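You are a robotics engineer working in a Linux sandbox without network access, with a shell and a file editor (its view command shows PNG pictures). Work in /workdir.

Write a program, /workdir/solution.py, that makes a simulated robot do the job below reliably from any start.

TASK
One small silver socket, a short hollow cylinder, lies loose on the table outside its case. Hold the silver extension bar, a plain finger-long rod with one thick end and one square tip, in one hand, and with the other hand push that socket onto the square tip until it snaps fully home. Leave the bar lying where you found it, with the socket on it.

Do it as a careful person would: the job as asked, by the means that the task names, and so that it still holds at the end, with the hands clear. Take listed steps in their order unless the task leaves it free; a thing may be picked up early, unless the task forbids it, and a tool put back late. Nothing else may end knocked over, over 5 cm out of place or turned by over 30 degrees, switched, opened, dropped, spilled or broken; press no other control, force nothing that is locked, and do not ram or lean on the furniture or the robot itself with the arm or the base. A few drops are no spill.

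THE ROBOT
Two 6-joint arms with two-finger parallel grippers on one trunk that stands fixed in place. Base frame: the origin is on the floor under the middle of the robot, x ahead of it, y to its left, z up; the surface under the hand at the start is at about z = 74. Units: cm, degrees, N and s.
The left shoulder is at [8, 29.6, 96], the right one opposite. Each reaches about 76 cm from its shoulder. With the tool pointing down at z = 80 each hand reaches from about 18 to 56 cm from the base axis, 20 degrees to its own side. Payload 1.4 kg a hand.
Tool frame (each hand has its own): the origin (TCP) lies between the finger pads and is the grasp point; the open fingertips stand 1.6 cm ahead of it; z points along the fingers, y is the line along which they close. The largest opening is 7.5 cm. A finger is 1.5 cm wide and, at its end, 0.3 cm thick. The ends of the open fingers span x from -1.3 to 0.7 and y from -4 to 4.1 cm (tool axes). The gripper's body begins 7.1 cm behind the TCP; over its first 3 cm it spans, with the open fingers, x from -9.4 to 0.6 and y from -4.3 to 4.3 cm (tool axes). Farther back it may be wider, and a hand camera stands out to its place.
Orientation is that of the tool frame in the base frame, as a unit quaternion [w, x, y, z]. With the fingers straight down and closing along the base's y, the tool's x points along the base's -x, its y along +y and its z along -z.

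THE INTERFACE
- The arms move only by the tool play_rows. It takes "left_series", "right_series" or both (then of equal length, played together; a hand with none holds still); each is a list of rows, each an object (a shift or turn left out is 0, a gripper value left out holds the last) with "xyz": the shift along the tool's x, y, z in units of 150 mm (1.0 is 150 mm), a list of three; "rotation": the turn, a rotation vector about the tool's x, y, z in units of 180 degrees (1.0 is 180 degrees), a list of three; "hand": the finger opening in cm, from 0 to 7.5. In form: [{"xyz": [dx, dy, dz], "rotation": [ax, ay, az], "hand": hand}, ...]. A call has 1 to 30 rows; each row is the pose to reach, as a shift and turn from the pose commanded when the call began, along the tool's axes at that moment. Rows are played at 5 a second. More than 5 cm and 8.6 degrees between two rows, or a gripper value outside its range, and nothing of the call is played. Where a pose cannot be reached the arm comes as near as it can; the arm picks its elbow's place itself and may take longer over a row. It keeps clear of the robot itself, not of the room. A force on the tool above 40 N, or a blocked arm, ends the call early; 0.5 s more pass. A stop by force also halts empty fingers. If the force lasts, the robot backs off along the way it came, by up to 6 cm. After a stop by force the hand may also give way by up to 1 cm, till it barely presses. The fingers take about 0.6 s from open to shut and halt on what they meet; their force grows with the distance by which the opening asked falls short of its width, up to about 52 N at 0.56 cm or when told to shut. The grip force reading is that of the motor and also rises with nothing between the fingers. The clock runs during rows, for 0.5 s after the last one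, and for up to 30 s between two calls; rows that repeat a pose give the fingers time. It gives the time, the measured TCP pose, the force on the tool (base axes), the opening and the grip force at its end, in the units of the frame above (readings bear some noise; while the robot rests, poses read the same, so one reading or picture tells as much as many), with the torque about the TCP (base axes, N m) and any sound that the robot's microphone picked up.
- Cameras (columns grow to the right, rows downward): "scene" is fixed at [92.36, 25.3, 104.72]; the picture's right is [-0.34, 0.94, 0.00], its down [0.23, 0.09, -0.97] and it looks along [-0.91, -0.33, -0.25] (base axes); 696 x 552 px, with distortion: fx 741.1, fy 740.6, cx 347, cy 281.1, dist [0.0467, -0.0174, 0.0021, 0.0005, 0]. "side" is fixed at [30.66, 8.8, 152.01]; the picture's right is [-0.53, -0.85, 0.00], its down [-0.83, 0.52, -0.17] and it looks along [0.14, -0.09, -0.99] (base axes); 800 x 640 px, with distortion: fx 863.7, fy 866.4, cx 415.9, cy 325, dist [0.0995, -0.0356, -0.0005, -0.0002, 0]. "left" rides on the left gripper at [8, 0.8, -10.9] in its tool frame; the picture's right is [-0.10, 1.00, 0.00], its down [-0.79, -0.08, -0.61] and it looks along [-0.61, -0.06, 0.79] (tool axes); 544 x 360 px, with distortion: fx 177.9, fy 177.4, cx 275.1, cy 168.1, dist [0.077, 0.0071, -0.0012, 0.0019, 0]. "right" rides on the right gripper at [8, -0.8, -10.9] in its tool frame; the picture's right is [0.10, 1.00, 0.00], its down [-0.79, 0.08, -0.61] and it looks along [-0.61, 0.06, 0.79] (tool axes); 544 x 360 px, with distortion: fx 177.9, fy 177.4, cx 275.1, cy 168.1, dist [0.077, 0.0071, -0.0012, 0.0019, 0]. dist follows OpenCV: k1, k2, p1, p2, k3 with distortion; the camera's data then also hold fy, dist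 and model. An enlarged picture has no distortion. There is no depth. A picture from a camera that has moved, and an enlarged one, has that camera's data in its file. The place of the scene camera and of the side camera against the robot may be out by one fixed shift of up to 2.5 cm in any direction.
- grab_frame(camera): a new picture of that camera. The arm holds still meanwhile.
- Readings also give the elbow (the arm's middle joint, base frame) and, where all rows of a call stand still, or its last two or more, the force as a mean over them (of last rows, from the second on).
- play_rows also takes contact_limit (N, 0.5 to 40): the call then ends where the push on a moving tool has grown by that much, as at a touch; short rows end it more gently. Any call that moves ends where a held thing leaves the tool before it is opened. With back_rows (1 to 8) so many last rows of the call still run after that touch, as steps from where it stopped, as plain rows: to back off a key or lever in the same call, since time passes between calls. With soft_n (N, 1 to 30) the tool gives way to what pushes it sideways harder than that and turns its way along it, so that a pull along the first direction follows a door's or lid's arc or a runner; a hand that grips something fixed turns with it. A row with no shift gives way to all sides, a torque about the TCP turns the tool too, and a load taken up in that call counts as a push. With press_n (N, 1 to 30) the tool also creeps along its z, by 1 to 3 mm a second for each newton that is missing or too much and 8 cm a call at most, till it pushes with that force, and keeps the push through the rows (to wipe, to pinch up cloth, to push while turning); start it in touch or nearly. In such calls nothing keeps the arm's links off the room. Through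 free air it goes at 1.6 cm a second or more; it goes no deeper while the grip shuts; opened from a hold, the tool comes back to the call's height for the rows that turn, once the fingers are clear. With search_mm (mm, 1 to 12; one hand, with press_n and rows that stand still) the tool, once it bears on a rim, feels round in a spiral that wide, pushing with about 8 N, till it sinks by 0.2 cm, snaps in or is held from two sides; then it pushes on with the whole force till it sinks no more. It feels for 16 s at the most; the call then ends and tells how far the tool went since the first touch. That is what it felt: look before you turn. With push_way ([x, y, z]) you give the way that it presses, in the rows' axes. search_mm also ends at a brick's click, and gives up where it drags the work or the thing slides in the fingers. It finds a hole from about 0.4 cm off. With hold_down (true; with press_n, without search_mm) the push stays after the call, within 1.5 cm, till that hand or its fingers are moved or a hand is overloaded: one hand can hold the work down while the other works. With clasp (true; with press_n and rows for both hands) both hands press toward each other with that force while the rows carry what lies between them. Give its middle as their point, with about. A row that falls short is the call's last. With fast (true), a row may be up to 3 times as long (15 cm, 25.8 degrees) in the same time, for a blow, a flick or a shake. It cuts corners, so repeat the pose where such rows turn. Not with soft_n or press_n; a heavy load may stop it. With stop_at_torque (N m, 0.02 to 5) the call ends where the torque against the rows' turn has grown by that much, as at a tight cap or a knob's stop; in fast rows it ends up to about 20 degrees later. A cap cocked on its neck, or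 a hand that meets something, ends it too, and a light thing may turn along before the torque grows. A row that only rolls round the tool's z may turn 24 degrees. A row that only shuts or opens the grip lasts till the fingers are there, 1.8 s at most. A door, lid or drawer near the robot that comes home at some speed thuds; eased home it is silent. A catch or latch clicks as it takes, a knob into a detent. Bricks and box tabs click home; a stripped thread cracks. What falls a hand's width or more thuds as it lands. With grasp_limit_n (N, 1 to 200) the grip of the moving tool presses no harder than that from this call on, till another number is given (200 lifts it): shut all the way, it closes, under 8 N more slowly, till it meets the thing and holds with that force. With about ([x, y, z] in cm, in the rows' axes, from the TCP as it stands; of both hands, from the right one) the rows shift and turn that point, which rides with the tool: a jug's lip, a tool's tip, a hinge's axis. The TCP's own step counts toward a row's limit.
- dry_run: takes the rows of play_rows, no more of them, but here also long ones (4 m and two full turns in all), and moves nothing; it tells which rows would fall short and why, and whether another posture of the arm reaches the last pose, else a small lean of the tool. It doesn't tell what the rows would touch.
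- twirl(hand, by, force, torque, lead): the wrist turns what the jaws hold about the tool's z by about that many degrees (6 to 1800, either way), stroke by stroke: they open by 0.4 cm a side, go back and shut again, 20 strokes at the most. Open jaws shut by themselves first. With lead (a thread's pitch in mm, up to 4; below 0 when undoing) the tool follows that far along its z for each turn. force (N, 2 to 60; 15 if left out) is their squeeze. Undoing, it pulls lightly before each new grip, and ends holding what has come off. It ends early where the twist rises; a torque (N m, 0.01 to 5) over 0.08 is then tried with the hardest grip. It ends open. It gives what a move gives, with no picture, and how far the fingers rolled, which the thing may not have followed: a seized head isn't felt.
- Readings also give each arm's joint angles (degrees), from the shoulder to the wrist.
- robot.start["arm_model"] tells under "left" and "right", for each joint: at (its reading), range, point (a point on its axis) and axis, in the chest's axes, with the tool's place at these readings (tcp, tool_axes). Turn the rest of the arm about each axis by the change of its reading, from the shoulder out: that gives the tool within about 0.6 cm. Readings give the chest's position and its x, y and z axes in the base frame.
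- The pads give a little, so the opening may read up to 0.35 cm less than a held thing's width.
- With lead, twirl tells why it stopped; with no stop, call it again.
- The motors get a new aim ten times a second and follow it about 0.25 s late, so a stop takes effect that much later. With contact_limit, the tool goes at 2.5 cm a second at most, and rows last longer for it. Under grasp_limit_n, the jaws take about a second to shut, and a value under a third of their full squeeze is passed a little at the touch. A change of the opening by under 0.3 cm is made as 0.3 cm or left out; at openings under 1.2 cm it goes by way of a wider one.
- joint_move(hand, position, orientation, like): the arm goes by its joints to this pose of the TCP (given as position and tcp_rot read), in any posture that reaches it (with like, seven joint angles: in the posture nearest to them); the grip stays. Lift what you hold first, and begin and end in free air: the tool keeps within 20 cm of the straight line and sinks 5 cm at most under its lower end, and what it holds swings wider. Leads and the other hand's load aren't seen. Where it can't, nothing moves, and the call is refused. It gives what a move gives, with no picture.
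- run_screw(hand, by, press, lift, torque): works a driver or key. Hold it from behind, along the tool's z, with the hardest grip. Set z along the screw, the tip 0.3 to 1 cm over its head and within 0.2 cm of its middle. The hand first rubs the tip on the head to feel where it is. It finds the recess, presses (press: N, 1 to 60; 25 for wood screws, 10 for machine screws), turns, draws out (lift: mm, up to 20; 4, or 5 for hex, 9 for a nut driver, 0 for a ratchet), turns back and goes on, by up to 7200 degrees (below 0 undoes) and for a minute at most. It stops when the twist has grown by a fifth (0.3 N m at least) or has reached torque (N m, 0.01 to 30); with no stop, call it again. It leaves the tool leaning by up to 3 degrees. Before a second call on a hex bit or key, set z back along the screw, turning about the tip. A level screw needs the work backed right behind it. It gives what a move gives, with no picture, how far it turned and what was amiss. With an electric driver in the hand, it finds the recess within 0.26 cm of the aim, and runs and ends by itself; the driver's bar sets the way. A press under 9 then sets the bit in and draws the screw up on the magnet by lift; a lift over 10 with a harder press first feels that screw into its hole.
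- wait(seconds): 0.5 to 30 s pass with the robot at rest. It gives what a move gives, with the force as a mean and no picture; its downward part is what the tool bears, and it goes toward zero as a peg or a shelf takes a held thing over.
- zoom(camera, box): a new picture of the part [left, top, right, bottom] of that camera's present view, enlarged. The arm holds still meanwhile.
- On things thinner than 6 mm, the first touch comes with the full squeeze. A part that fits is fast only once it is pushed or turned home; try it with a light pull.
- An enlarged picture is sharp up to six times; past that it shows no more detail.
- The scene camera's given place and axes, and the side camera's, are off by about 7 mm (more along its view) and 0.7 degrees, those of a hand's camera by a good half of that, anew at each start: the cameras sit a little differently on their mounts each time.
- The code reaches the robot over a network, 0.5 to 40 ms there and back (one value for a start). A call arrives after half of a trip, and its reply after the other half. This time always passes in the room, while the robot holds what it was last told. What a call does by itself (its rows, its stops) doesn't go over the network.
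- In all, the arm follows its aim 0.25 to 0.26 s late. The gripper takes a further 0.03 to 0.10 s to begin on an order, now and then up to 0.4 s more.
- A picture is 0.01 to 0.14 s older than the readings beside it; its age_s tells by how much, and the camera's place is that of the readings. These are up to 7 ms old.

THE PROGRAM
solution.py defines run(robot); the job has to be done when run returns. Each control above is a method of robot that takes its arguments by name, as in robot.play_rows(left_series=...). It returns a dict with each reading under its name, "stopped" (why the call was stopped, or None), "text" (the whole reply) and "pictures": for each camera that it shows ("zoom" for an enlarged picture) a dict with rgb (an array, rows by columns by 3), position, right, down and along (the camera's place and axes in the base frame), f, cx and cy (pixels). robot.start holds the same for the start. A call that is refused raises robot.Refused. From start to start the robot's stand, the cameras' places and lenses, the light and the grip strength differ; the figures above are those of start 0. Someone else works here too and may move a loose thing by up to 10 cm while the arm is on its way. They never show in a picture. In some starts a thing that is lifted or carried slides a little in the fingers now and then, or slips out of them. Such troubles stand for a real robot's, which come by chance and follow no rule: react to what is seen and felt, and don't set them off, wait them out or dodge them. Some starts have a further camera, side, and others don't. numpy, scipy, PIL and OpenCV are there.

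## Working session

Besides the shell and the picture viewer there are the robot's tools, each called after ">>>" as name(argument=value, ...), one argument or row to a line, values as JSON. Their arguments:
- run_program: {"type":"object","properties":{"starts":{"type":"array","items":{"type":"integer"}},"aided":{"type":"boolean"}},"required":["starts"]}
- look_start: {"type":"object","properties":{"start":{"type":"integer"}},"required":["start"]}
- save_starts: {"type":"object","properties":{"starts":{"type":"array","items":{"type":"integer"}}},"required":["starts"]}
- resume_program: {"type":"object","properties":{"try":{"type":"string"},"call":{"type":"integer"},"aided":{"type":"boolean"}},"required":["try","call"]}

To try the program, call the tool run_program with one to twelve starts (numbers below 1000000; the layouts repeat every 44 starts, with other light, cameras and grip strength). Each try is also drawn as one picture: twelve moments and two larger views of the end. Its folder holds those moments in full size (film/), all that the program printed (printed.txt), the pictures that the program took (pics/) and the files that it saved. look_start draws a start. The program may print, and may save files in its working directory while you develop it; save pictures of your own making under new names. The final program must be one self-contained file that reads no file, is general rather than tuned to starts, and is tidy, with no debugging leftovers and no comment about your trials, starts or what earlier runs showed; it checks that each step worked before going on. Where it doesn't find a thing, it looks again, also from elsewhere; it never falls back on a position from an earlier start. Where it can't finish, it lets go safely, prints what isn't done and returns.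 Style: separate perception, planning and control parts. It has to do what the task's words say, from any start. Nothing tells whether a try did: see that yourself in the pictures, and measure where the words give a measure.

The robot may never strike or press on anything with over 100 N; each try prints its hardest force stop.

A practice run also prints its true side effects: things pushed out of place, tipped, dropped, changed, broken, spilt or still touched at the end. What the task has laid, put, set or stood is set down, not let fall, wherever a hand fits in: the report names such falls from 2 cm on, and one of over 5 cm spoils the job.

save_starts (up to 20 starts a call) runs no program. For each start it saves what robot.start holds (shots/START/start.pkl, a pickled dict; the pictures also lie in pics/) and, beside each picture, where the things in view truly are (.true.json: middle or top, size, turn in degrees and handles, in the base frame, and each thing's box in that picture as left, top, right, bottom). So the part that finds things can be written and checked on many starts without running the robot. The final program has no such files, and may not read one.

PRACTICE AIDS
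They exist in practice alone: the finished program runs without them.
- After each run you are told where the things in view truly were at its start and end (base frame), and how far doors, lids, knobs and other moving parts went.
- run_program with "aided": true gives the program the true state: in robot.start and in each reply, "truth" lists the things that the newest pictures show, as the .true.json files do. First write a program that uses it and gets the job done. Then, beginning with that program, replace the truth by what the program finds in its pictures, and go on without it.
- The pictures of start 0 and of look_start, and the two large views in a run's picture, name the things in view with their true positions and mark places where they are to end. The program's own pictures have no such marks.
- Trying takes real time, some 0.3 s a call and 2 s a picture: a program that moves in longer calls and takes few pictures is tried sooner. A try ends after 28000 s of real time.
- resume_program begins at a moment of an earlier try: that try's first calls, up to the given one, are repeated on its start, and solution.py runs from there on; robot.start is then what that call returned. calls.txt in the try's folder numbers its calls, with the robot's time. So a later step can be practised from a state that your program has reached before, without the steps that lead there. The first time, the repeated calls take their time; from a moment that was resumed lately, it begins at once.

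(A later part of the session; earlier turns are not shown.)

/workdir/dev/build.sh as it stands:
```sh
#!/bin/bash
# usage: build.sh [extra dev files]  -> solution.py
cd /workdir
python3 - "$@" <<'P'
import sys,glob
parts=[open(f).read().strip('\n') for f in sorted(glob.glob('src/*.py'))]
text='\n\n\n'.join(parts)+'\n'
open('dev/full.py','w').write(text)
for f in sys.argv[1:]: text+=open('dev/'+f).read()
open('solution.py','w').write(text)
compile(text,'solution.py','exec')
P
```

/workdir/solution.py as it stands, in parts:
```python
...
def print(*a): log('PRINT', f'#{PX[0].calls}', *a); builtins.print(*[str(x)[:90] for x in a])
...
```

```bash
cd /workdir && cat src/d_camera.py src/e_search.py src/f_pair.py
```

```text
# ======================================================================================
# Perception: the hand cameras
# ======================================================================================

SEEN, CLEARLY_SEEN = 0.33, 0.45  # scores from which a fit counts as the thing itself


class Camera:
    """A hand's camera.  Its mount, and what it is to look at, are given in that hand's tool frame."""

    SHARPEST = 6.0

    def __init__(self, robot, hand, tool):
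        data = robot.start["pictures"][hand]
        self.robot, self.hand, self.calibration_score = robot, hand, SEEN
        axes = nearest_rotation([data["right"], data["down"], data["along"]])
        self.mount = self.given_mount = inverse(tool) @ frame(axes, data["position"])
        self.size = np.array(data["rgb"].shape[1::-1], float)
        self.matrix = np.array([[data["f"], 0, data["cx"]], [0, data.get("fy", data["f"]), data["cy"]], [0, 0, 1]])
        self.distortion = np.array(data.get("dist", np.zeros(5)), float)

    def framing(self, points, margin):
        """The middle and the magnification of a picture that shows these points."""
        points = transform(inverse(self.mount), points)
        pixels = cv2.projectPoints(points, np.zeros(3), np.zeros(3), self.matrix, self.distortion)[0][:, 0]
        border = margin * self.matrix[0, 0] / np.maximum(points[:, 2:], 1.0)
        low, high = (pixels - border).min(0), (pixels + border).max(0)
        return (low + high) / 2, np.clip((self.size / (high - low)).min(), 1.0, self.SHARPEST)

    def zoom(self, middle, magnification):
        half = self.size / 2 / magnification
        middle = np.clip(middle, half, self.size - half)
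        reply = self.robot.zoom(camera=self.hand, box=np.r_[middle - half, middle + half].tolist())
        return Picture(reply["pictures"]["zoom"])

    def look_at(self, part, pose, margin):
        return self.zoom(*self.framing(transform(pose, [[0, 0, 0], [0, 0, part.length]]), margin))

    def calibrate(self, opening):
        """Corrects the camera's place on the hand from where it sees the open fingers; the clearest view counts."""
        picture = self.zoom(*self.framing([[0, opening / 2, 1.6], [0, -opening / 2, 1.6], [0, 0, -1.5]], 2.2))
        expected = inverse(self.given_mount)
        fit, _ = fit_shape(picture, Fingers(opening), expected, spread(expected, 0.5, 0.5, 0.1, 0.1))
        if fit.score > self.calibration_score:
            self.mount, self.calibration_score = inverse(fit.pose), fit.score

    def locate(self, picture, tool, opening, part, poses, doubt, rolls, lying=True):
        """The best fit of a part near one of some poses of the base frame; doubt gives the arguments of spread."""
        def hides(points, _):
            return Fingers(opening).contains(transform(self.mount, points))

        eye = tool @ self.mount
        setting = Setting(hides, True, eye[2, 3] - TABLE_Z - part.radius if lying else None)
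        fits = [fit_shape(picture, part, expected, spread(expected, *doubt), part.length / 2, setting, rolls)[0]
                for expected in inverse(eye) @ poses]
        fit = max(fits, key=lambda fit: fit.score + streakiness(picture, part, fit.pose[None])[0])
        return fit._replace(pose=eye @ fit.pose)
# ======================================================================================
# Perception: a part somewhere on the table
# ======================================================================================

def lying_at(part, middle, heading):
    """The pose of a part that lies on the table with its middle over this point."""
    return level_frame([middle[0], middle[1], TABLE_Z + part.radius], heading) @ screw(0.0, -part.length / 2)


def reversed_pose(part, pose):
    """The pose of the part in the same place, end for end."""
    return pose @ screw(0.0, part.length) @ FACING


def levelled(part, pose):
    """The pose turned about the part's middle till the part lies level."""
    return level_frame(on_axis(pose, part.length / 2), heading_of(pose)) @ screw(0.0, -part.length / 2)


def glinting_spots(picture, eye, part, count=3):
    """Points of the table with a patch of sharp contrasts of the part's size, and plain table around it."""
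    image = np.log(cv2.GaussianBlur(picture.rgb.astype(np.float32).mean(2), (0, 0), 1.0) + 15)
    slope = np.hypot(cv2.Sobel(image, -1, 1, 0), cv2.Sobel(image, -1, 0, 1)) / 8
    busy = cv2.GaussianBlur(np.clip((slope - 4 * np.median(slope)) / 0.03, 0, 1), (0, 0), 1.5)
    x, y = np.mgrid[18:74:0.25, -45:45:0.25]
    table = np.dstack([x, y, np.full_like(x, TABLE_Z + part.radius)])
    points = transform(inverse(eye), table)
    points[..., 2] = np.maximum(points[..., 2], 0.1)
    busy = cv2.remap(busy, picture.pixels(points).astype(np.float32), None, cv2.INTER_LINEAR, borderValue=0.2)
    u, v = np.mgrid[-7:7.1:0.25, -7:7.1:0.25]
    scores = np.zeros_like(busy)
    for heading in np.arange(0, np.pi, np.pi / 16):
        along, across = u * np.cos(heading) + v * np.sin(heading), v * np.cos(heading) - u * np.sin(heading)
        distance = np.hypot(np.maximum(np.abs(along) - part.length / 2 + 0.7, 0), across)
        inside, ring = distance < 0.7, np.abs(distance - 2.3) < 0.5
        scores = np.maximum(scores, cv2.filter2D(busy, -1, inside / inside.sum() - 1.3 * ring / ring.sum()))
    spots = []
    while len(spots) < count and scores.max() > 0.35:
        spots.append(table[np.unravel_index(scores.argmax(), scores.shape)])
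        scores[np.linalg.norm(table - spots[-1], axis=2) < part.length / 2 + 1.5] = 0
    return spots


def rough_poses(picture, eye, part, middle, count=4):
    """The likeliest poses of a part that lies near a point of the table, over all headings."""
    shifts = np.c_[np.mgrid[-1.35:1.4:0.15, -1.35:1.4:0.15].reshape(2, -1).T, np.zeros(19 * 19)]
    trials = []
    for heading in np.arange(0, 2 * np.pi, min(0.2, 0.7 / part.length)):
        pose = lying_at(part, middle, heading)
        edges, poses = part.edges(transform(inverse(pose), eye[:3, 3])), inverse(eye) @ shifted(pose, shifts)
        scores = picture.scores(edges, poses, 4) + streakiness(picture, part, poses)
        trials.append((scores.max(), eye @ poses[scores.argmax()]))
    best = []
    for _, pose in sorted(trials, key=lambda trial: -trial[0]):
        if all(pose[:3, 2] @ other[:3, 2] < np.cos(20 * DEGREE) for other in best):
            best.append(pose)
    return best[:count]
# ======================================================================================
# Perception: the two held parts against each other
# ======================================================================================

class Thing:
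    """What is known of the bar or the socket."""

    def __init__(self, part, hand):
        self.part, self.hand = part, hand
        self.held = None  # its pose in the tool frame, while it is in the hand
        self.hold = None  # which of the planned holds that is, unless it has slid far from it
        self.place = None  # where it was last known to be
        self.home = self.home_hold = None  # where it was found, and the hold that reached it there


class Pair:
    """Kalman filter over each part's pose in its hand and the skew between the two arms' readings."""

    SKEW = slice(12, 18)

    def __init__(self, rig, cameras, bar, socket):
        self.rig, self.cameras, self.things = rig, cameras, (bar, socket)
        self.skew = np.eye(4)
        self.covariance = block_diag(*[spread(thing.held, 0.15, 0.25, 2.0, 6.0) for thing in self.things],
                                     np.zeros((6, 6)))
        self.loosen_skew(2.2, 5.0)

    def readings(self):
        return [self.rig.tool(thing.hand) for thing in self.things]

    def changed(self, readings, change):
        held = [nudged(thing.held, 0.0, change[6 * i:6 * i + 6]) for i, thing in enumerate(self.things)]
        face = frame(origin=on_axis(self.skew @ readings[1] @ self.things[1].held, SOCKET.length))
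        return held, nudged(face, 0.0, change[self.SKEW]) @ inverse(face) @ self.skew

    def poses(self, readings, change=np.zeros(18)):
        """Both tools and both parts, in the frame that the bar's arm reads."""
        held, skew = self.changed(readings, change)
        tools = [readings[0], skew @ readings[1]]
        return tools, [tool @ pose for tool, pose in zip(tools, held)]

    def face(self):
        """The socket's face as seen from the end of the tip, and the quarter turn nearest to its roll."""
        _, (bar, socket) = self.poses(self.readings())
        face = inverse(bar @ screw(0.0, BAR.length)) @ socket @ screw(0.0, SOCKET.length) @ FACING
        return face, np.round(np.arctan2(face[1, 0], face[0, 0]) / (np.pi / 2)) * np.pi / 2

    def misfit(self):
        """Shift (two sideways, then the gap) and turn of the socket against the tip, in the bar's axes."""
        face, quarter = self.face()
        return steps_from(screw(quarter), 0.0, face)

    def socket_tool(self, gap):
        """The pose to be read from the socket's arm when the socket is in line, at this gap."""
        bar, socket = self.things
        face = self.rig.tool(bar.hand) @ bar.held @ screw(self.face()[1], BAR.length + gap)
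        return inverse(self.skew) @ face @ FACING @ screw(0.0, -SOCKET.length) @ inverse(socket.held)

    def sliding(self, index):
        """The covariance of a part's sliding between the flat pads."""
        block, covariance = slice(6 * index, 6 * index + 6), np.zeros((18, 18))
        covariance[block, block] = np.diag(np.square([0.4, 0.0, 0.4, 0.0, 6 * DEGREE, 0.0]))
        covariance[block, block] += spread(self.things[index].held, 0.03, 0.03, 0.5, 8.0)
        return covariance

    def loosen_skew(self, shift, turn):
        self.covariance[self.SKEW, self.SKEW] += np.diag([shift ** 2] * 3 + [(turn * DEGREE) ** 2] * 3)

    def doubt(self):
        """How far the other hand's part may lie from where it is expected."""
        return np.sqrt(self.covariance[self.SKEW, self.SKEW].diagonal()[:3].max())

    def pictures(self, readings):
        """For each camera, a picture of each part: a single one where that is sharp enough."""
        tools, parts = self.poses(readings)
        pictures = {}
        for viewer, thing in enumerate(self.things):
            camera, far = self.cameras[thing.hand], self.things[1 - viewer].part.length
            own = transform(inverse(tools[viewer]) @ parts[viewer], [[0, 0, 0], [0, 0, thing.part.length]])
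            other = transform(inverse(tools[viewer]) @ parts[1 - viewer], [[0, 0, far], [0, 0, max(0.0, far - 4)]])
            margin = 1.15 + 2 * self.doubt()
            middle, magnification = camera.framing(np.vstack([own, other]), 1.15)
            if magnification > 3.5 and margin < 2.0:
                pictures[viewer, 0] = pictures[viewer, 1] = camera.zoom(middle, magnification)
            else:
                pictures[viewer, viewer] = camera.zoom(*camera.framing(own, 1.3))
                pictures[viewer, 1 - viewer] = camera.zoom(*camera.framing(other, margin))
        return pictures

    def blockers(self, readings, viewer, index):
        """Tells which points of a camera's frame lie in the fingers or in the other part."""
        tools, parts = self.poses(readings)
        eye = tools[viewer] @ self.cameras[self.things[viewer].hand].mount
        fingers = [Fingers(self.rig.opening(thing.hand)) for thing in self.things]

        def hides(points, pose):
            moved = parts[index] @ inverse(pose)
            frames = [eye, eye] if viewer == index else [moved if i == index else eye for i in (0, 1)]
            hidden = self.things[1 - index].part.contains(transform(inverse(parts[1 - index]) @ eye, points))
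            for i in (0, 1):
                margin = 0.15 if i == viewer != index else 0.04  # or their outline would pass for the far part's
                hidden |= fingers[i].contains(transform(inverse(tools[i]) @ frames[i], points), margin)
            return hidden
        return hides

    def sight(self, picture, readings, viewer, index, rolls=(0.0,)):
        """Fits one part in one camera's picture, takes the result into the filter and gives its score."""
        thing, mount = self.things[index], self.cameras[self.things[viewer].hand].mount
        pivot, setting = (0.0 if viewer == index else thing.part.length), Setting(self.blockers(readings, viewer, index))

        def predicted(change):
            tools, parts = self.poses(readings, change)
            return inverse(tools[viewer] @ mount) @ parts[index]

        expected = predicted(np.zeros(18))
        jacobian = steps_from(expected, pivot, np.array([predicted(step) for step in 1e-4 * np.eye(18)])).T / 1e-4
        rough = 0.0 if viewer == index else self.doubt()  # a fit after a wide search is a rough one
        noise = spread(expected, 0.01, 0.01, 0.2 + rough, 0.5 + rough, 0.05 + 0.2 * rough)
        prior = jacobian @ self.covariance @ jacobian.T + noise
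        fit, roll = fit_shape(picture, thing.part, expected, prior, pivot, setting, rolls)
        if viewer == index:
            loose = prior + jacobian @ self.sliding(index) @ jacobian.T
            slid, _ = fit_shape(picture, thing.part, expected, loose, pivot, setting)
            if slid.score > fit.score + 0.1:
                self.covariance = self.covariance + self.sliding(index)
                fit, prior = slid, loose
        if fit.score > SEEN:
            thing.held = thing.held @ screw(roll)
            certainty = np.linalg.inv(prior)
            error = np.linalg.inv(fit.information + 1e-6 * certainty) + noise
            gain = self.covariance @ jacobian.T @ certainty
            held, self.skew = self.changed(readings, gain @ steps_from(expected @ screw(roll), pivot, fit.pose))
            self.things[0].held, self.things[1].held = held
            covariance = self.covariance - gain @ (prior - np.linalg.inv(np.linalg.inv(error) + certainty)) @ gain.T
            self.covariance = (covariance + covariance.T) / 2
        return fit.score

    def state(self):
        return self.things[0].held, self.things[1].held, self.skew, self.covariance.copy()

    def restore(self, state):
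        self.things[0].held, self.things[1].held, self.skew, covariance = state
        self.covariance = covariance.copy()

    def look(self, square_rolls=(0.0,)):
        """Updates all from both cameras; either one is tried as the first to find the other hand's part."""
        rolls = (square_rolls, (0.0,))
        for _ in range(3):
            readings = self.readings()
            self.covariance += (self.sliding(0) + self.sliding(1)) / 300
            pictures = self.pictures(readings)
            own = [self.sight(pictures[i, i], readings, i, i) for i in (0, 1)]
            before, trials = self.state(), []
            for viewers in ((0, 1), (1, 0)):
                across = {i: self.sight(pictures[i, 1 - i], readings, i, 1 - i, rolls[i]) for i in viewers}
                if min(own) > SEEN and across[0] > (SEEN if across[1] > SEEN else CLEARLY_SEEN):
                    trials.append((across[0] + across[1], self.state()))
                self.restore(before)
            if trials:
                self.restore(max(trials, key=lambda trial: trial[0])[1])
                return
            self.loosen_skew(0.5, 1.5)
        raise Setback("the two parts are not seen together")
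```

```bash
cd /workdir && cat src/g_plan.py src/h_rig.py
```

```text
# ======================================================================================
# Planning
# ======================================================================================

CARRY_HEIGHT = 4.0  # low, so that a part that slips does not fall far

# How far the hand leans back along the part, whether the mating end points at the hand's camera, and how
# far the hand cants about the part's axis.  The working hold is for the pressing; the others, best first,
# reach a part that points another way or lies far out.
Hold = namedtuple("Hold", "lean backward cant")
HOLDS = [Hold(lean * DEGREE, backward, cant * DEGREE) for cant in (0, 12, -12, 22, -22)
         for lean, backward in ((32, False), (0, False), (0, True), (16, True), (32, True))]
WORKING_HOLD = HOLDS[0]


class Arm:
    """The joints of one arm.  Angles and poses may come in batches."""

    STIFFNESS = np.array([8e3, 8e3, 8e3, 1e3, 1e3, 1e3])  # of the joints' servos, in N cm per radian
    STRAIGHTEST_ELBOW, EASY_ELBOW = 26 * DEGREE, 48 * DEGREE  # a straight arm reads its friction as a large force

    def __init__(self, start, hand):
        model = start["arm_model"][hand]
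        chest = frame(nearest_rotation(start["chest axes"]), start["chest position"])
        self.used = np.flatnonzero(np.any(model["axis"], axis=1))
        self.zero = np.radians(model["at"])[self.used]
        self.low, self.high = (np.radians(model["range"])[self.used] + [2 * DEGREE, -2 * DEGREE]).T
        self.low[2] = max(self.low[2], self.STRAIGHTEST_ELBOW)
        self.points = transform(chest, model["point"])[self.used]
        self.axes = unit(np.array(model["axis"])[self.used]) @ chest[:3, :3].T
        self.tool = chest @ frame(nearest_rotation(model["tool_axes"]), model["tcp"])

    def chain(self, angles, point=(0.0, 0.0, 0.0)):
        """The tool's pose, the Jacobian of a point of the tool, and the places of the joints."""
        link, places, axes = frame(origin=np.zeros(np.shape(angles)[:-1] + (3,))), [], []
        for pivot, axis, angle in zip(self.points, self.axes, np.moveaxis(angles - self.zero, -1, 0)):
            turn = rotation(np.multiply.outer(angle, axis))
            link = link @ frame(turn, pivot - turn @ pivot)
            places.append(link[..., :3, :3] @ pivot + link[..., :3, 3])
            axes.append(link[..., :3, :3] @ axis)
        tool, places, axes = link @ self.tool, np.stack(places, -2), np.stack(axes, -2)
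        levers = (tool[..., :3, :3] @ np.asarray(point) + tool[..., :3, 3])[..., None, :] - places
        return tool, np.swapaxes(np.concatenate([np.cross(axes, levers), axes], -1), -1, -2), places

    def pose(self, angles):
        return self.chain(angles)[0]

    def solve(self, goals, rounds=20):
        """Joint angles for tool poses, and their distance from the joints' limits (below 0: out of reach)."""
        toward = goals[..., :2, 3] - self.points[0, :2]
        angles = np.zeros(goals.shape[:-2] + (6,)) + np.radians([0, 30, 100, 20, 90, 0])
        angles[..., 0] = self.axes[0, 2] * np.arctan2(toward[..., 1], toward[..., 0])
        weights = np.array([1, 1, 1, 20, 20, 20.0])[:, None]
        for _ in range(rounds):
            tool, jacobian, _ = self.chain(angles)
            error, jacobian = steps_from(tool, 0.0, goals)[..., None] * weights, jacobian * weights
            transposed = np.swapaxes(jacobian, -1, -2)
            step = np.linalg.solve(transposed @ jacobian + np.eye(6), transposed @ error)[..., 0]
            step /= np.maximum(1.0, 2 * np.abs(step).max(-1, keepdims=True))
            angles = np.clip(angles + step, self.low, self.high)
        margin = np.minimum(angles - self.low, self.high - angles).min(-1) / DEGREE
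        return angles, margin - 5 * np.linalg.norm(error, axis=(-1, -2))


def hold_pose(part, hold=WORKING_HOLD):
    """How a part is to lie in the fingers: held by its rear end, with the fingertips just off the table."""
    axes = rotation([0.0, hold.lean - np.pi / 2, 0.0])
    overlap = part.radius - 0.12 - 0.8 * abs(hold.cant)
    over_fingertip = frame(axes, [0.55, 0.0, 1.57] - overlap * axes[:, 0])
    return over_fingertip @ (FACING @ screw(0.0, -1.55) if hold.backward else screw(0.0, -0.55))


def upright(pose):
    """The pose rolled about its own axis till its x points down."""
    return pose @ screw(np.arctan2(-pose[..., 2, 1], -pose[..., 2, 0]))


def roll_in_hand(held):
    return np.arctan2(-held[2, 1], held[2, 0])


def unrolled(held):
    return held @ screw(-roll_in_hand(held))


def grasp_pose(part, lying, hold=WORKING_HOLD, height=0.0):
    """The tool pose for a grasp, or above it.  A backward hold comes in along the fingers, to keep the part in view."""
    grasp = upright(lying) @ screw(hold.cant) @ inverse(hold_pose(part, hold))
    return grasp @ screw(0.0, -height) if hold.backward else raised(grasp, height)


def release_pose(thing, lying, cant=0.0):
    """The tool pose at which a held part lies so on the table."""
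    return upright(lying) @ screw(cant) @ inverse(unrolled(thing.held))


def serves(hold, wanted):
    """Whether a hold does for the wanted one; a little more or less cant hardly changes the grip."""
    return bool(hold) and hold[:2] == wanted[:2] and abs(hold.cant - wanted.cant) < 15 * DEGREE


def reaching_hold(arm, part, lying, wanted):
    """The best hold that the arm reaches, if any: one that serves, with the elbow well bent."""
    (angles, low), (_, high) = (arm.solve(np.array([grasp_pose(part, lying, hold, height) for hold in HOLDS]))
                                for height in (0.0, 7.0))
    costs = np.array([0.01 * rank + (not serves(hold, wanted)) for rank, hold in enumerate(HOLDS)])
    costs += np.maximum(0.0, Arm.EASY_ELBOW - angles[:, 2]) / (12 * DEGREE)
    return next((HOLDS[rank] for rank in np.argsort(costs) if low[rank] > 4.0 and high[rank] > 0.0), None)


def handy_place(arm, thing, wanted):
    """A pose on the free table near the robot, where a part can be laid and taken anew with the wanted hold."""
    places = np.array([lying_at(thing.part, [38.0, 8.0 * SIDE[thing.hand]], heading)
                       for heading in np.arange(24) * np.pi / 12])
    margins = [arm.solve(tools)[1] for tools in (release_pose(thing, places), grasp_pose(thing.part, places, wanted))]
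    return places[np.minimum(*margins).argmax()]


def waiting_pose(hand, height):
    """A tool pose to the hand's own side, clear of the other arm's work."""
    return grasp_pose(BAR, level_frame([34.0, 26.0 * SIDE[hand], TABLE_Z + 0.8 + height], -SIDE[hand] * 60 * DEGREE))


def lookouts(arm, place):
    """Tool poses from which a hand's camera sees a part's last place, then the table ahead, near, aside and far."""
    side = np.sign(arm.points[0, 1])
    views = [(36, 0, 0, 20), (28, 0, 0, 0), (28, 24 * side, 0, 0), (33, 0, 35, 20), (33, 0, -35, 20), (40, 0, 0, 25)]
    if place is not None:
        way = place[:2, 3] - arm.points[0, :2]
        lean = np.interp(np.linalg.norm(way), [22, 35, 55], [0, 18, 30])
        views.insert(0, (*(place[:2, 3] - (0.7 * lean - 5) * unit(way)), np.arctan2(way[1], way[0]) / DEGREE, lean))
    for x, y, heading, lean in views:
        yield frame(Rotation.from_euler("ZY", [heading, 180 - lean], degrees=True).as_matrix(), [x, y, TABLE_Z + 24.5])


def resampled(wanted, known, angles):
    return np.transpose([np.interp(wanted, known, joint) for joint in angles.T])


def route(arm, start, goal, pace):
    """Poses at most `pace` cm apart on a straight line, along which a level part stays level.

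    Where the arm cannot follow the line, it goes by its joints to where it can again, or stops.
    """
    level = grasp_pose(BAR, level_frame([0.0, 0.0, 0.0], 0.0))[:3, :3]
    ends = np.array([start, goal])
    line = np.linspace(*np.c_[ends[:, :3, 3], Rotation.from_matrix(ends[:, :3, :3] @ level.T).as_euler("ZYX")], 40)
    angles, margins = arm.solve(frame(Rotation.from_euler("ZYX", line[:, 3:]).as_matrix() @ level, line[:, :3]))
    reached = np.union1d(0, np.flatnonzero(margins > -0.5))
    angles = resampled(np.arange(len(line)), reached, angles[reached])
    poses = arm.pose(angles)
    shifts, turns = np.linalg.norm(steps_from(poses[:-1], 0.0, poses[1:]).reshape(-1, 2, 3), axis=2).T
    progress = np.r_[0.0, np.cumsum(np.maximum(shifts / pace, turns / (6 * DEGREE)) + 1e-6)]
    share = np.linspace(0.0, 1.0, int(1.3 * progress[-1]) + 2)[1:]
    share -= 0.3 * np.sin(2 * np.pi * share) / (2 * np.pi)
    return arm.pose(resampled(share * progress[-1], progress, angles))


class Meeting:
    """Where and how the hands bring the parts together.

    The hands are twisted against each other about the parts' axis by 45 to 90 degrees: that lines
    the squares up, keeps the grippers' bodies apart and gives the cameras two different views.
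    """

    ASIDE = 9.0  # from there each camera sees the other part in full
    BULK = np.array([[8.0, 0.0, -10.9, 1.0], [0.6, 5.0, -7.0, 1.0], [0.6, -5.0, -7.0, 1.0]]).T

    def __init__(self, arms, bar, socket):
        self.bar, self.socket, self.twist = bar, socket, self.twist_for(bar, socket)
        mean = np.array([36.0, 0.0, 0.0, 0.0])
        deviation = np.array([3.0, 8.0, 20 * DEGREE, 12 * DEGREE])
        for _ in range(4):
            choices = mean + deviation * RANDOM.normal(size=(150, 4))
            self.axis = self.axes_for(choices)
            best = choices[np.argsort(-self.comfort(arms) + 0.7 * np.abs(choices[:, 1]))[:15]]
            mean, deviation = best.mean(0), 1.2 * best.std(0)
        self.axis = self.axes_for(best[0])

    @staticmethod
    def twist_for(bar, socket):
        twist = (roll_in_hand(bar.held) + roll_in_hand(socket.held)) % (np.pi / 2)
        return twist if twist > np.pi / 4 else twist - np.pi / 2

    def axes_for(self, choices):
        x, y, heading, roll = np.moveaxis(choices, -1, 0)
        origin = np.stack([x, y, np.full_like(x, TABLE_Z + 0.8 + CARRY_HEIGHT)], -1)
        return level_frame(origin, heading - SIDE[self.bar.hand] * np.pi / 2) @ screw(roll)

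    def comfort(self, arms):
        """The least distance from a joint limit, less a penalty for coming near the table."""
        worst = np.inf
        for gap, aside in ((5.0, self.ASIDE), (SEATED_GAP, 0.0)):
            for hand, tools in self.tools(gap, aside).items():
                angles, margin = arms[hand].solve(tools, 12)
                wrist = arms[hand].chain(angles)[2][:, 3:, 2].min(1)
                lowest = np.minimum(wrist - 4.0, (tools @ self.BULK)[:, 2].min(1) - 2.0)
                worst = np.minimum(worst, margin - 5 * np.maximum(0.0, TABLE_Z + 3.0 - lowest))
        return worst

    def tools(self, gap, aside=0.0):
        """Both tool poses for a gap; the socket's hand may stand aside, toward the side that it leans to."""
        beside = shifted(self.axis, -np.sign(self.twist) * aside * self.axis[..., :3, 1])
        bar = self.axis @ screw(-self.twist / 2, -BAR.length - gap / 2)
        socket = beside @ screw(self.twist / 2, SOCKET.length + gap / 2) @ FACING
        return {self.bar.hand: bar @ inverse(unrolled(self.bar.held)),
                self.socket.hand: socket @ inverse(unrolled(self.socket.held))}


def touch(rows, push=0.0, side=(0.0, 0.0), gap=0.0, offset=0.0, turn=(0.0, 0.0, 0.0)):
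    """A leg of Pressing: its rows, then the tip's force on the socket and the misfit to aim for at its end."""
    return rows, np.r_[side, push, offset, offset, gap, np.radians(turn)]


def rocking(push, angle):
    """Legs that rock the parts against each other under a load, since a slight kink would jam them."""
    ways = np.array([(1, 0, 0.7), (0, 1, -0.7), (-1, 0, 0.7), (0, -1, -0.7), (1, 0, 0), (0, 0, 0)])
    return [touch(2, push, turn=angle * way) for way in ways]


class Pressing:
    """Rows that make the soft arms press the parts together.

    A joint's torque grows with the angle by which it trails its command, so each joint is
    commanded ahead by just the angle that gives the wanted force at the contact.
    """

    def __init__(self, rig, pair):
        bar, socket = pair.things
        axes = (rig.tool(bar.hand) @ bar.held)[:3, :3]
        self.arms, self.rest, self.gains = rig.arms, {}, {}
        self.last, self.trim = np.zeros(9), np.r_[0.0, 0.0, 0.0, -pair.misfit()]
        for thing, sign in ((bar, 1.0), (socket, -1.0)):
            self.rest[thing.hand] = rig.angles(thing.hand)
            jacobian = rig.arms[thing.hand].chain(self.rest[thing.hand], on_axis(thing.held, thing.part.length))[1]
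            self.gains[thing.hand] = sign * np.vstack([axes.T @ jacobian[:3] / Arm.STIFFNESS,
                                                       -np.linalg.solve(jacobian, block_diag(axes, axes)).T / 2])

    def paths(self, *legs):
        states = [self.last]
        for rows, end in legs:
            states += list(np.linspace(states[-1], end + self.trim, rows + 1)[1:])
        self.last = states[-1]
        return {hand: self.arms[hand].pose(rest + np.array(states[1:]) @ self.gains[hand])
                for hand, rest in self.rest.items()}
# ======================================================================================
# Control: the arms
# ======================================================================================

class Rig:
    """Both arms: what they were told, what they read, and the moves that the job is made of."""

    FRICTION = np.radians([0.2, 0.8, 0.3, 0.4, 0.4, 0.4])  # by which a joint stops short of its command
    FINEST = np.radians([0.025, 0.025, 0.03, 0.05, 0.06, 0.12])  # joint errors that are left alone

    def __init__(self, robot):
        self.robot, self.reading, self.snapped = robot, robot.start, False
        self.arms = {hand: Arm(robot.start, hand) for hand in HANDS}
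        self.commanded = {hand: self.reported(hand) for hand in HANDS}
        self.lag = {hand: np.outer([-1, 1], self.FRICTION) for hand in HANDS}

    def reported(self, hand):
        w, x, y, z = self.reading[hand + "_tcp_rot"]
        return frame(Rotation.from_quat([x, y, z, w]).as_matrix(), self.reading[hand + "_position"])

    def angles(self, hand):
        """The joint angles, with their rounding reduced by means of the pose reading."""
        angles = np.radians(self.reading[hand + "_joint angles"])[self.arms[hand].used]
        tool, jacobian, _ = self.arms[hand].chain(angles)
        weights = 1 / np.repeat([0.012, 0.0008, 0.0006, 0.0006], 3)
        error = np.r_[steps_from(tool, 0.0, self.reported(hand)), np.zeros(6)]
        return angles + least_squares(np.vstack([jacobian, np.eye(6)]) * weights[:, None], error * weights)

    def tool(self, hand):
        return self.arms[hand].pose(self.angles(hand))

    def opening(self, hand):
        return self.reading[hand + "_width"]

    def rows(self, hand, poses, opening):
        steps = steps_from(np.eye(4), 0.0, inverse(self.commanded[hand]) @ poses)
        grip = {} if opening is None else {"hand": float(opening)}
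        return [{"xyz": (step[:3] / 15).tolist(), "rotation": (step[3:] / np.pi).tolist(), **grip} for step in steps]

    def call(self, control, **arguments):
        try:
            self.reading = control(**arguments)
        except self.robot.Refused as refusal:
            raise Setback(f"a move was refused: {refusal}") from refusal
        self.snapped |= "snap" in self.reading["text"]
        if self.reading["stopped"]:
            self.commanded = {hand: self.reported(hand) for hand in HANDS}
            raise Setback(self.reading["stopped"].split(";")[0])

    def anchor(self):
        """Commands the arms to stay where they are, so that their command is known again."""
        self.commanded = {hand: self.reported(hand) for hand in HANDS}
        reading = self.reading
        for hand in HANDS:
            self.call(self.robot.joint_move, hand=hand, position=reading[hand + "_position"],
                      orientation=reading[hand + "_tcp_rot"], like=reading[hand + "_joint angles"])

    def play(self, paths, opening=None):
        """Plays the hands' paths together; a shorter one waits at its end."""
        count = max(len(path) for path in paths.values())
        for first in range(0, count, 30):
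            numbers = np.arange(first, min(first + 30, count))
            pieces = {hand: np.asarray(path)[np.minimum(numbers, len(path) - 1)] for hand, path in paths.items()}
            self.call(self.robot.play_rows,
                      **{hand + "_series": self.rows(hand, piece, opening) for hand, piece in pieces.items()})
            if "out of reach" in self.reading["text"]:
                self.anchor()
                raise Setback("an arm fell short of its path")
            self.commanded.update({hand: piece[-1] for hand, piece in pieces.items()})

    def move(self, goals, opening=None, pace=2.5):
        paths = {hand: route(self.arms[hand], self.commanded[hand], goal, pace) for hand, goal in goals.items()}
        self.play({hand: [*path, path[-1]] for hand, path in paths.items()}, opening)

    def grip(self, hand, opening, rows=4):
        self.play({hand: [self.commanded[hand]] * rows}, opening)

    def correction(self, hand, goal, point):
        """The error of a point of the tool, and joint steps against it that spare the stiffest joint."""
        tool, jacobian, _ = self.arms[hand].chain(self.angles(hand), point)
        error = np.r_[transform(goal, point) - transform(tool, point), turn_between(tool, goal)]
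        weights = np.repeat([1.0, 2.0, 0.05, 0.05], 3)
        system, wanted = np.vstack([jacobian, np.eye(6)]) * weights[:, None], np.r_[error, np.zeros(6)] * weights
        steps = least_squares(system, wanted)
        if abs(steps[1]) < 0.6 * DEGREE:
            steps = np.insert(least_squares(np.delete(system, 1, 1), wanted), 1, 0.0)
        return error, steps

    def settle(self, hand, goal, tolerance, point=(0.0, 0.0, 0.0), tries=7):
        """Brings a point of the tool to its goal against the joints' friction, which it learns."""
        lag = self.lag[hand]
        for _ in range(tries):
            error, steps = self.correction(hand, goal, point)
            if np.linalg.norm(error[:3]) < tolerance and np.linalg.norm(error[3:]) < 1.5 * DEGREE:
                return
            before, moving, ways = self.angles(hand), np.abs(steps) > self.FINEST, (steps > 0).astype(int)
            command = before + np.where(moving, steps + lag[ways, np.arange(6)], lag.mean(0))
            self.move({hand: self.arms[hand].pose(command)}, pace=1.5)
            after = self.angles(hand)
            for joint in np.flatnonzero(moving):
                way = np.sign(steps[joint])
                if (after[joint] - before[joint]) * way > 0.06 * DEGREE:
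                    lag[ways[joint], joint] += (command[joint] - after[joint] - lag[ways[joint], joint]) / 2
                else:
                    lag[ways[joint], joint] += way * 0.075 * DEGREE
            np.clip(lag, -3 * self.FRICTION, 3 * self.FRICTION, out=lag)

    def reach(self, hand, goal, tolerance, opening=None, pace=2.5, point=(0.0, 0.0, 0.0)):
        self.move({hand: goal}, opening, pace)
        self.settle(hand, goal, tolerance, point)

    def lower(self, hand, expected):
        """Lowers the hand by about this much, and on till the table stops it."""
        self.move({hand: raised(self.commanded[hand], -expected)}, pace=0.4)
        for _ in range(6):
            height = self.tool(hand)[2, 3]
            self.move({hand: raised(self.commanded[hand], -0.5)}, pace=0.3)
            if self.tool(hand)[2, 3] > height - 0.2:
                return
```

```bash
cd /workdir && cp -r src src_bak048 && dev/build.sh && wc solution.py && grep -n -i -E "debug|trial |start [0-9]|run [0-9]|TODO|open\(|imwrite|pickle|truth|aided" solution.py; python3 - <<'P'
import ast,re
src=open('/workdir/solution.py').read()
t=ast.parse(src)
names=set()
for n in ast.walk(t):
    if isinstance(n,(ast.FunctionDef,ast.ClassDef)): names.add(n.name)
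    if isinstance(n,ast.Assign):
        for tg in n.targets:
            for m in ast.walk(tg):
                if isinstance(m,ast.Name) and m.id.isupper(): names.add(m.id)
                if isinstance(m,ast.Attribute): names.add(m.attr)
for nm in sorted(names):
    c=len(re.findall(r'\b'+nm+r'\b',src))
    if c<2: print('unused?',nm)
print(max(len(l) for l in src.splitlines()))
P
```

```text
 1413  8369 72092 solution.py
126
```

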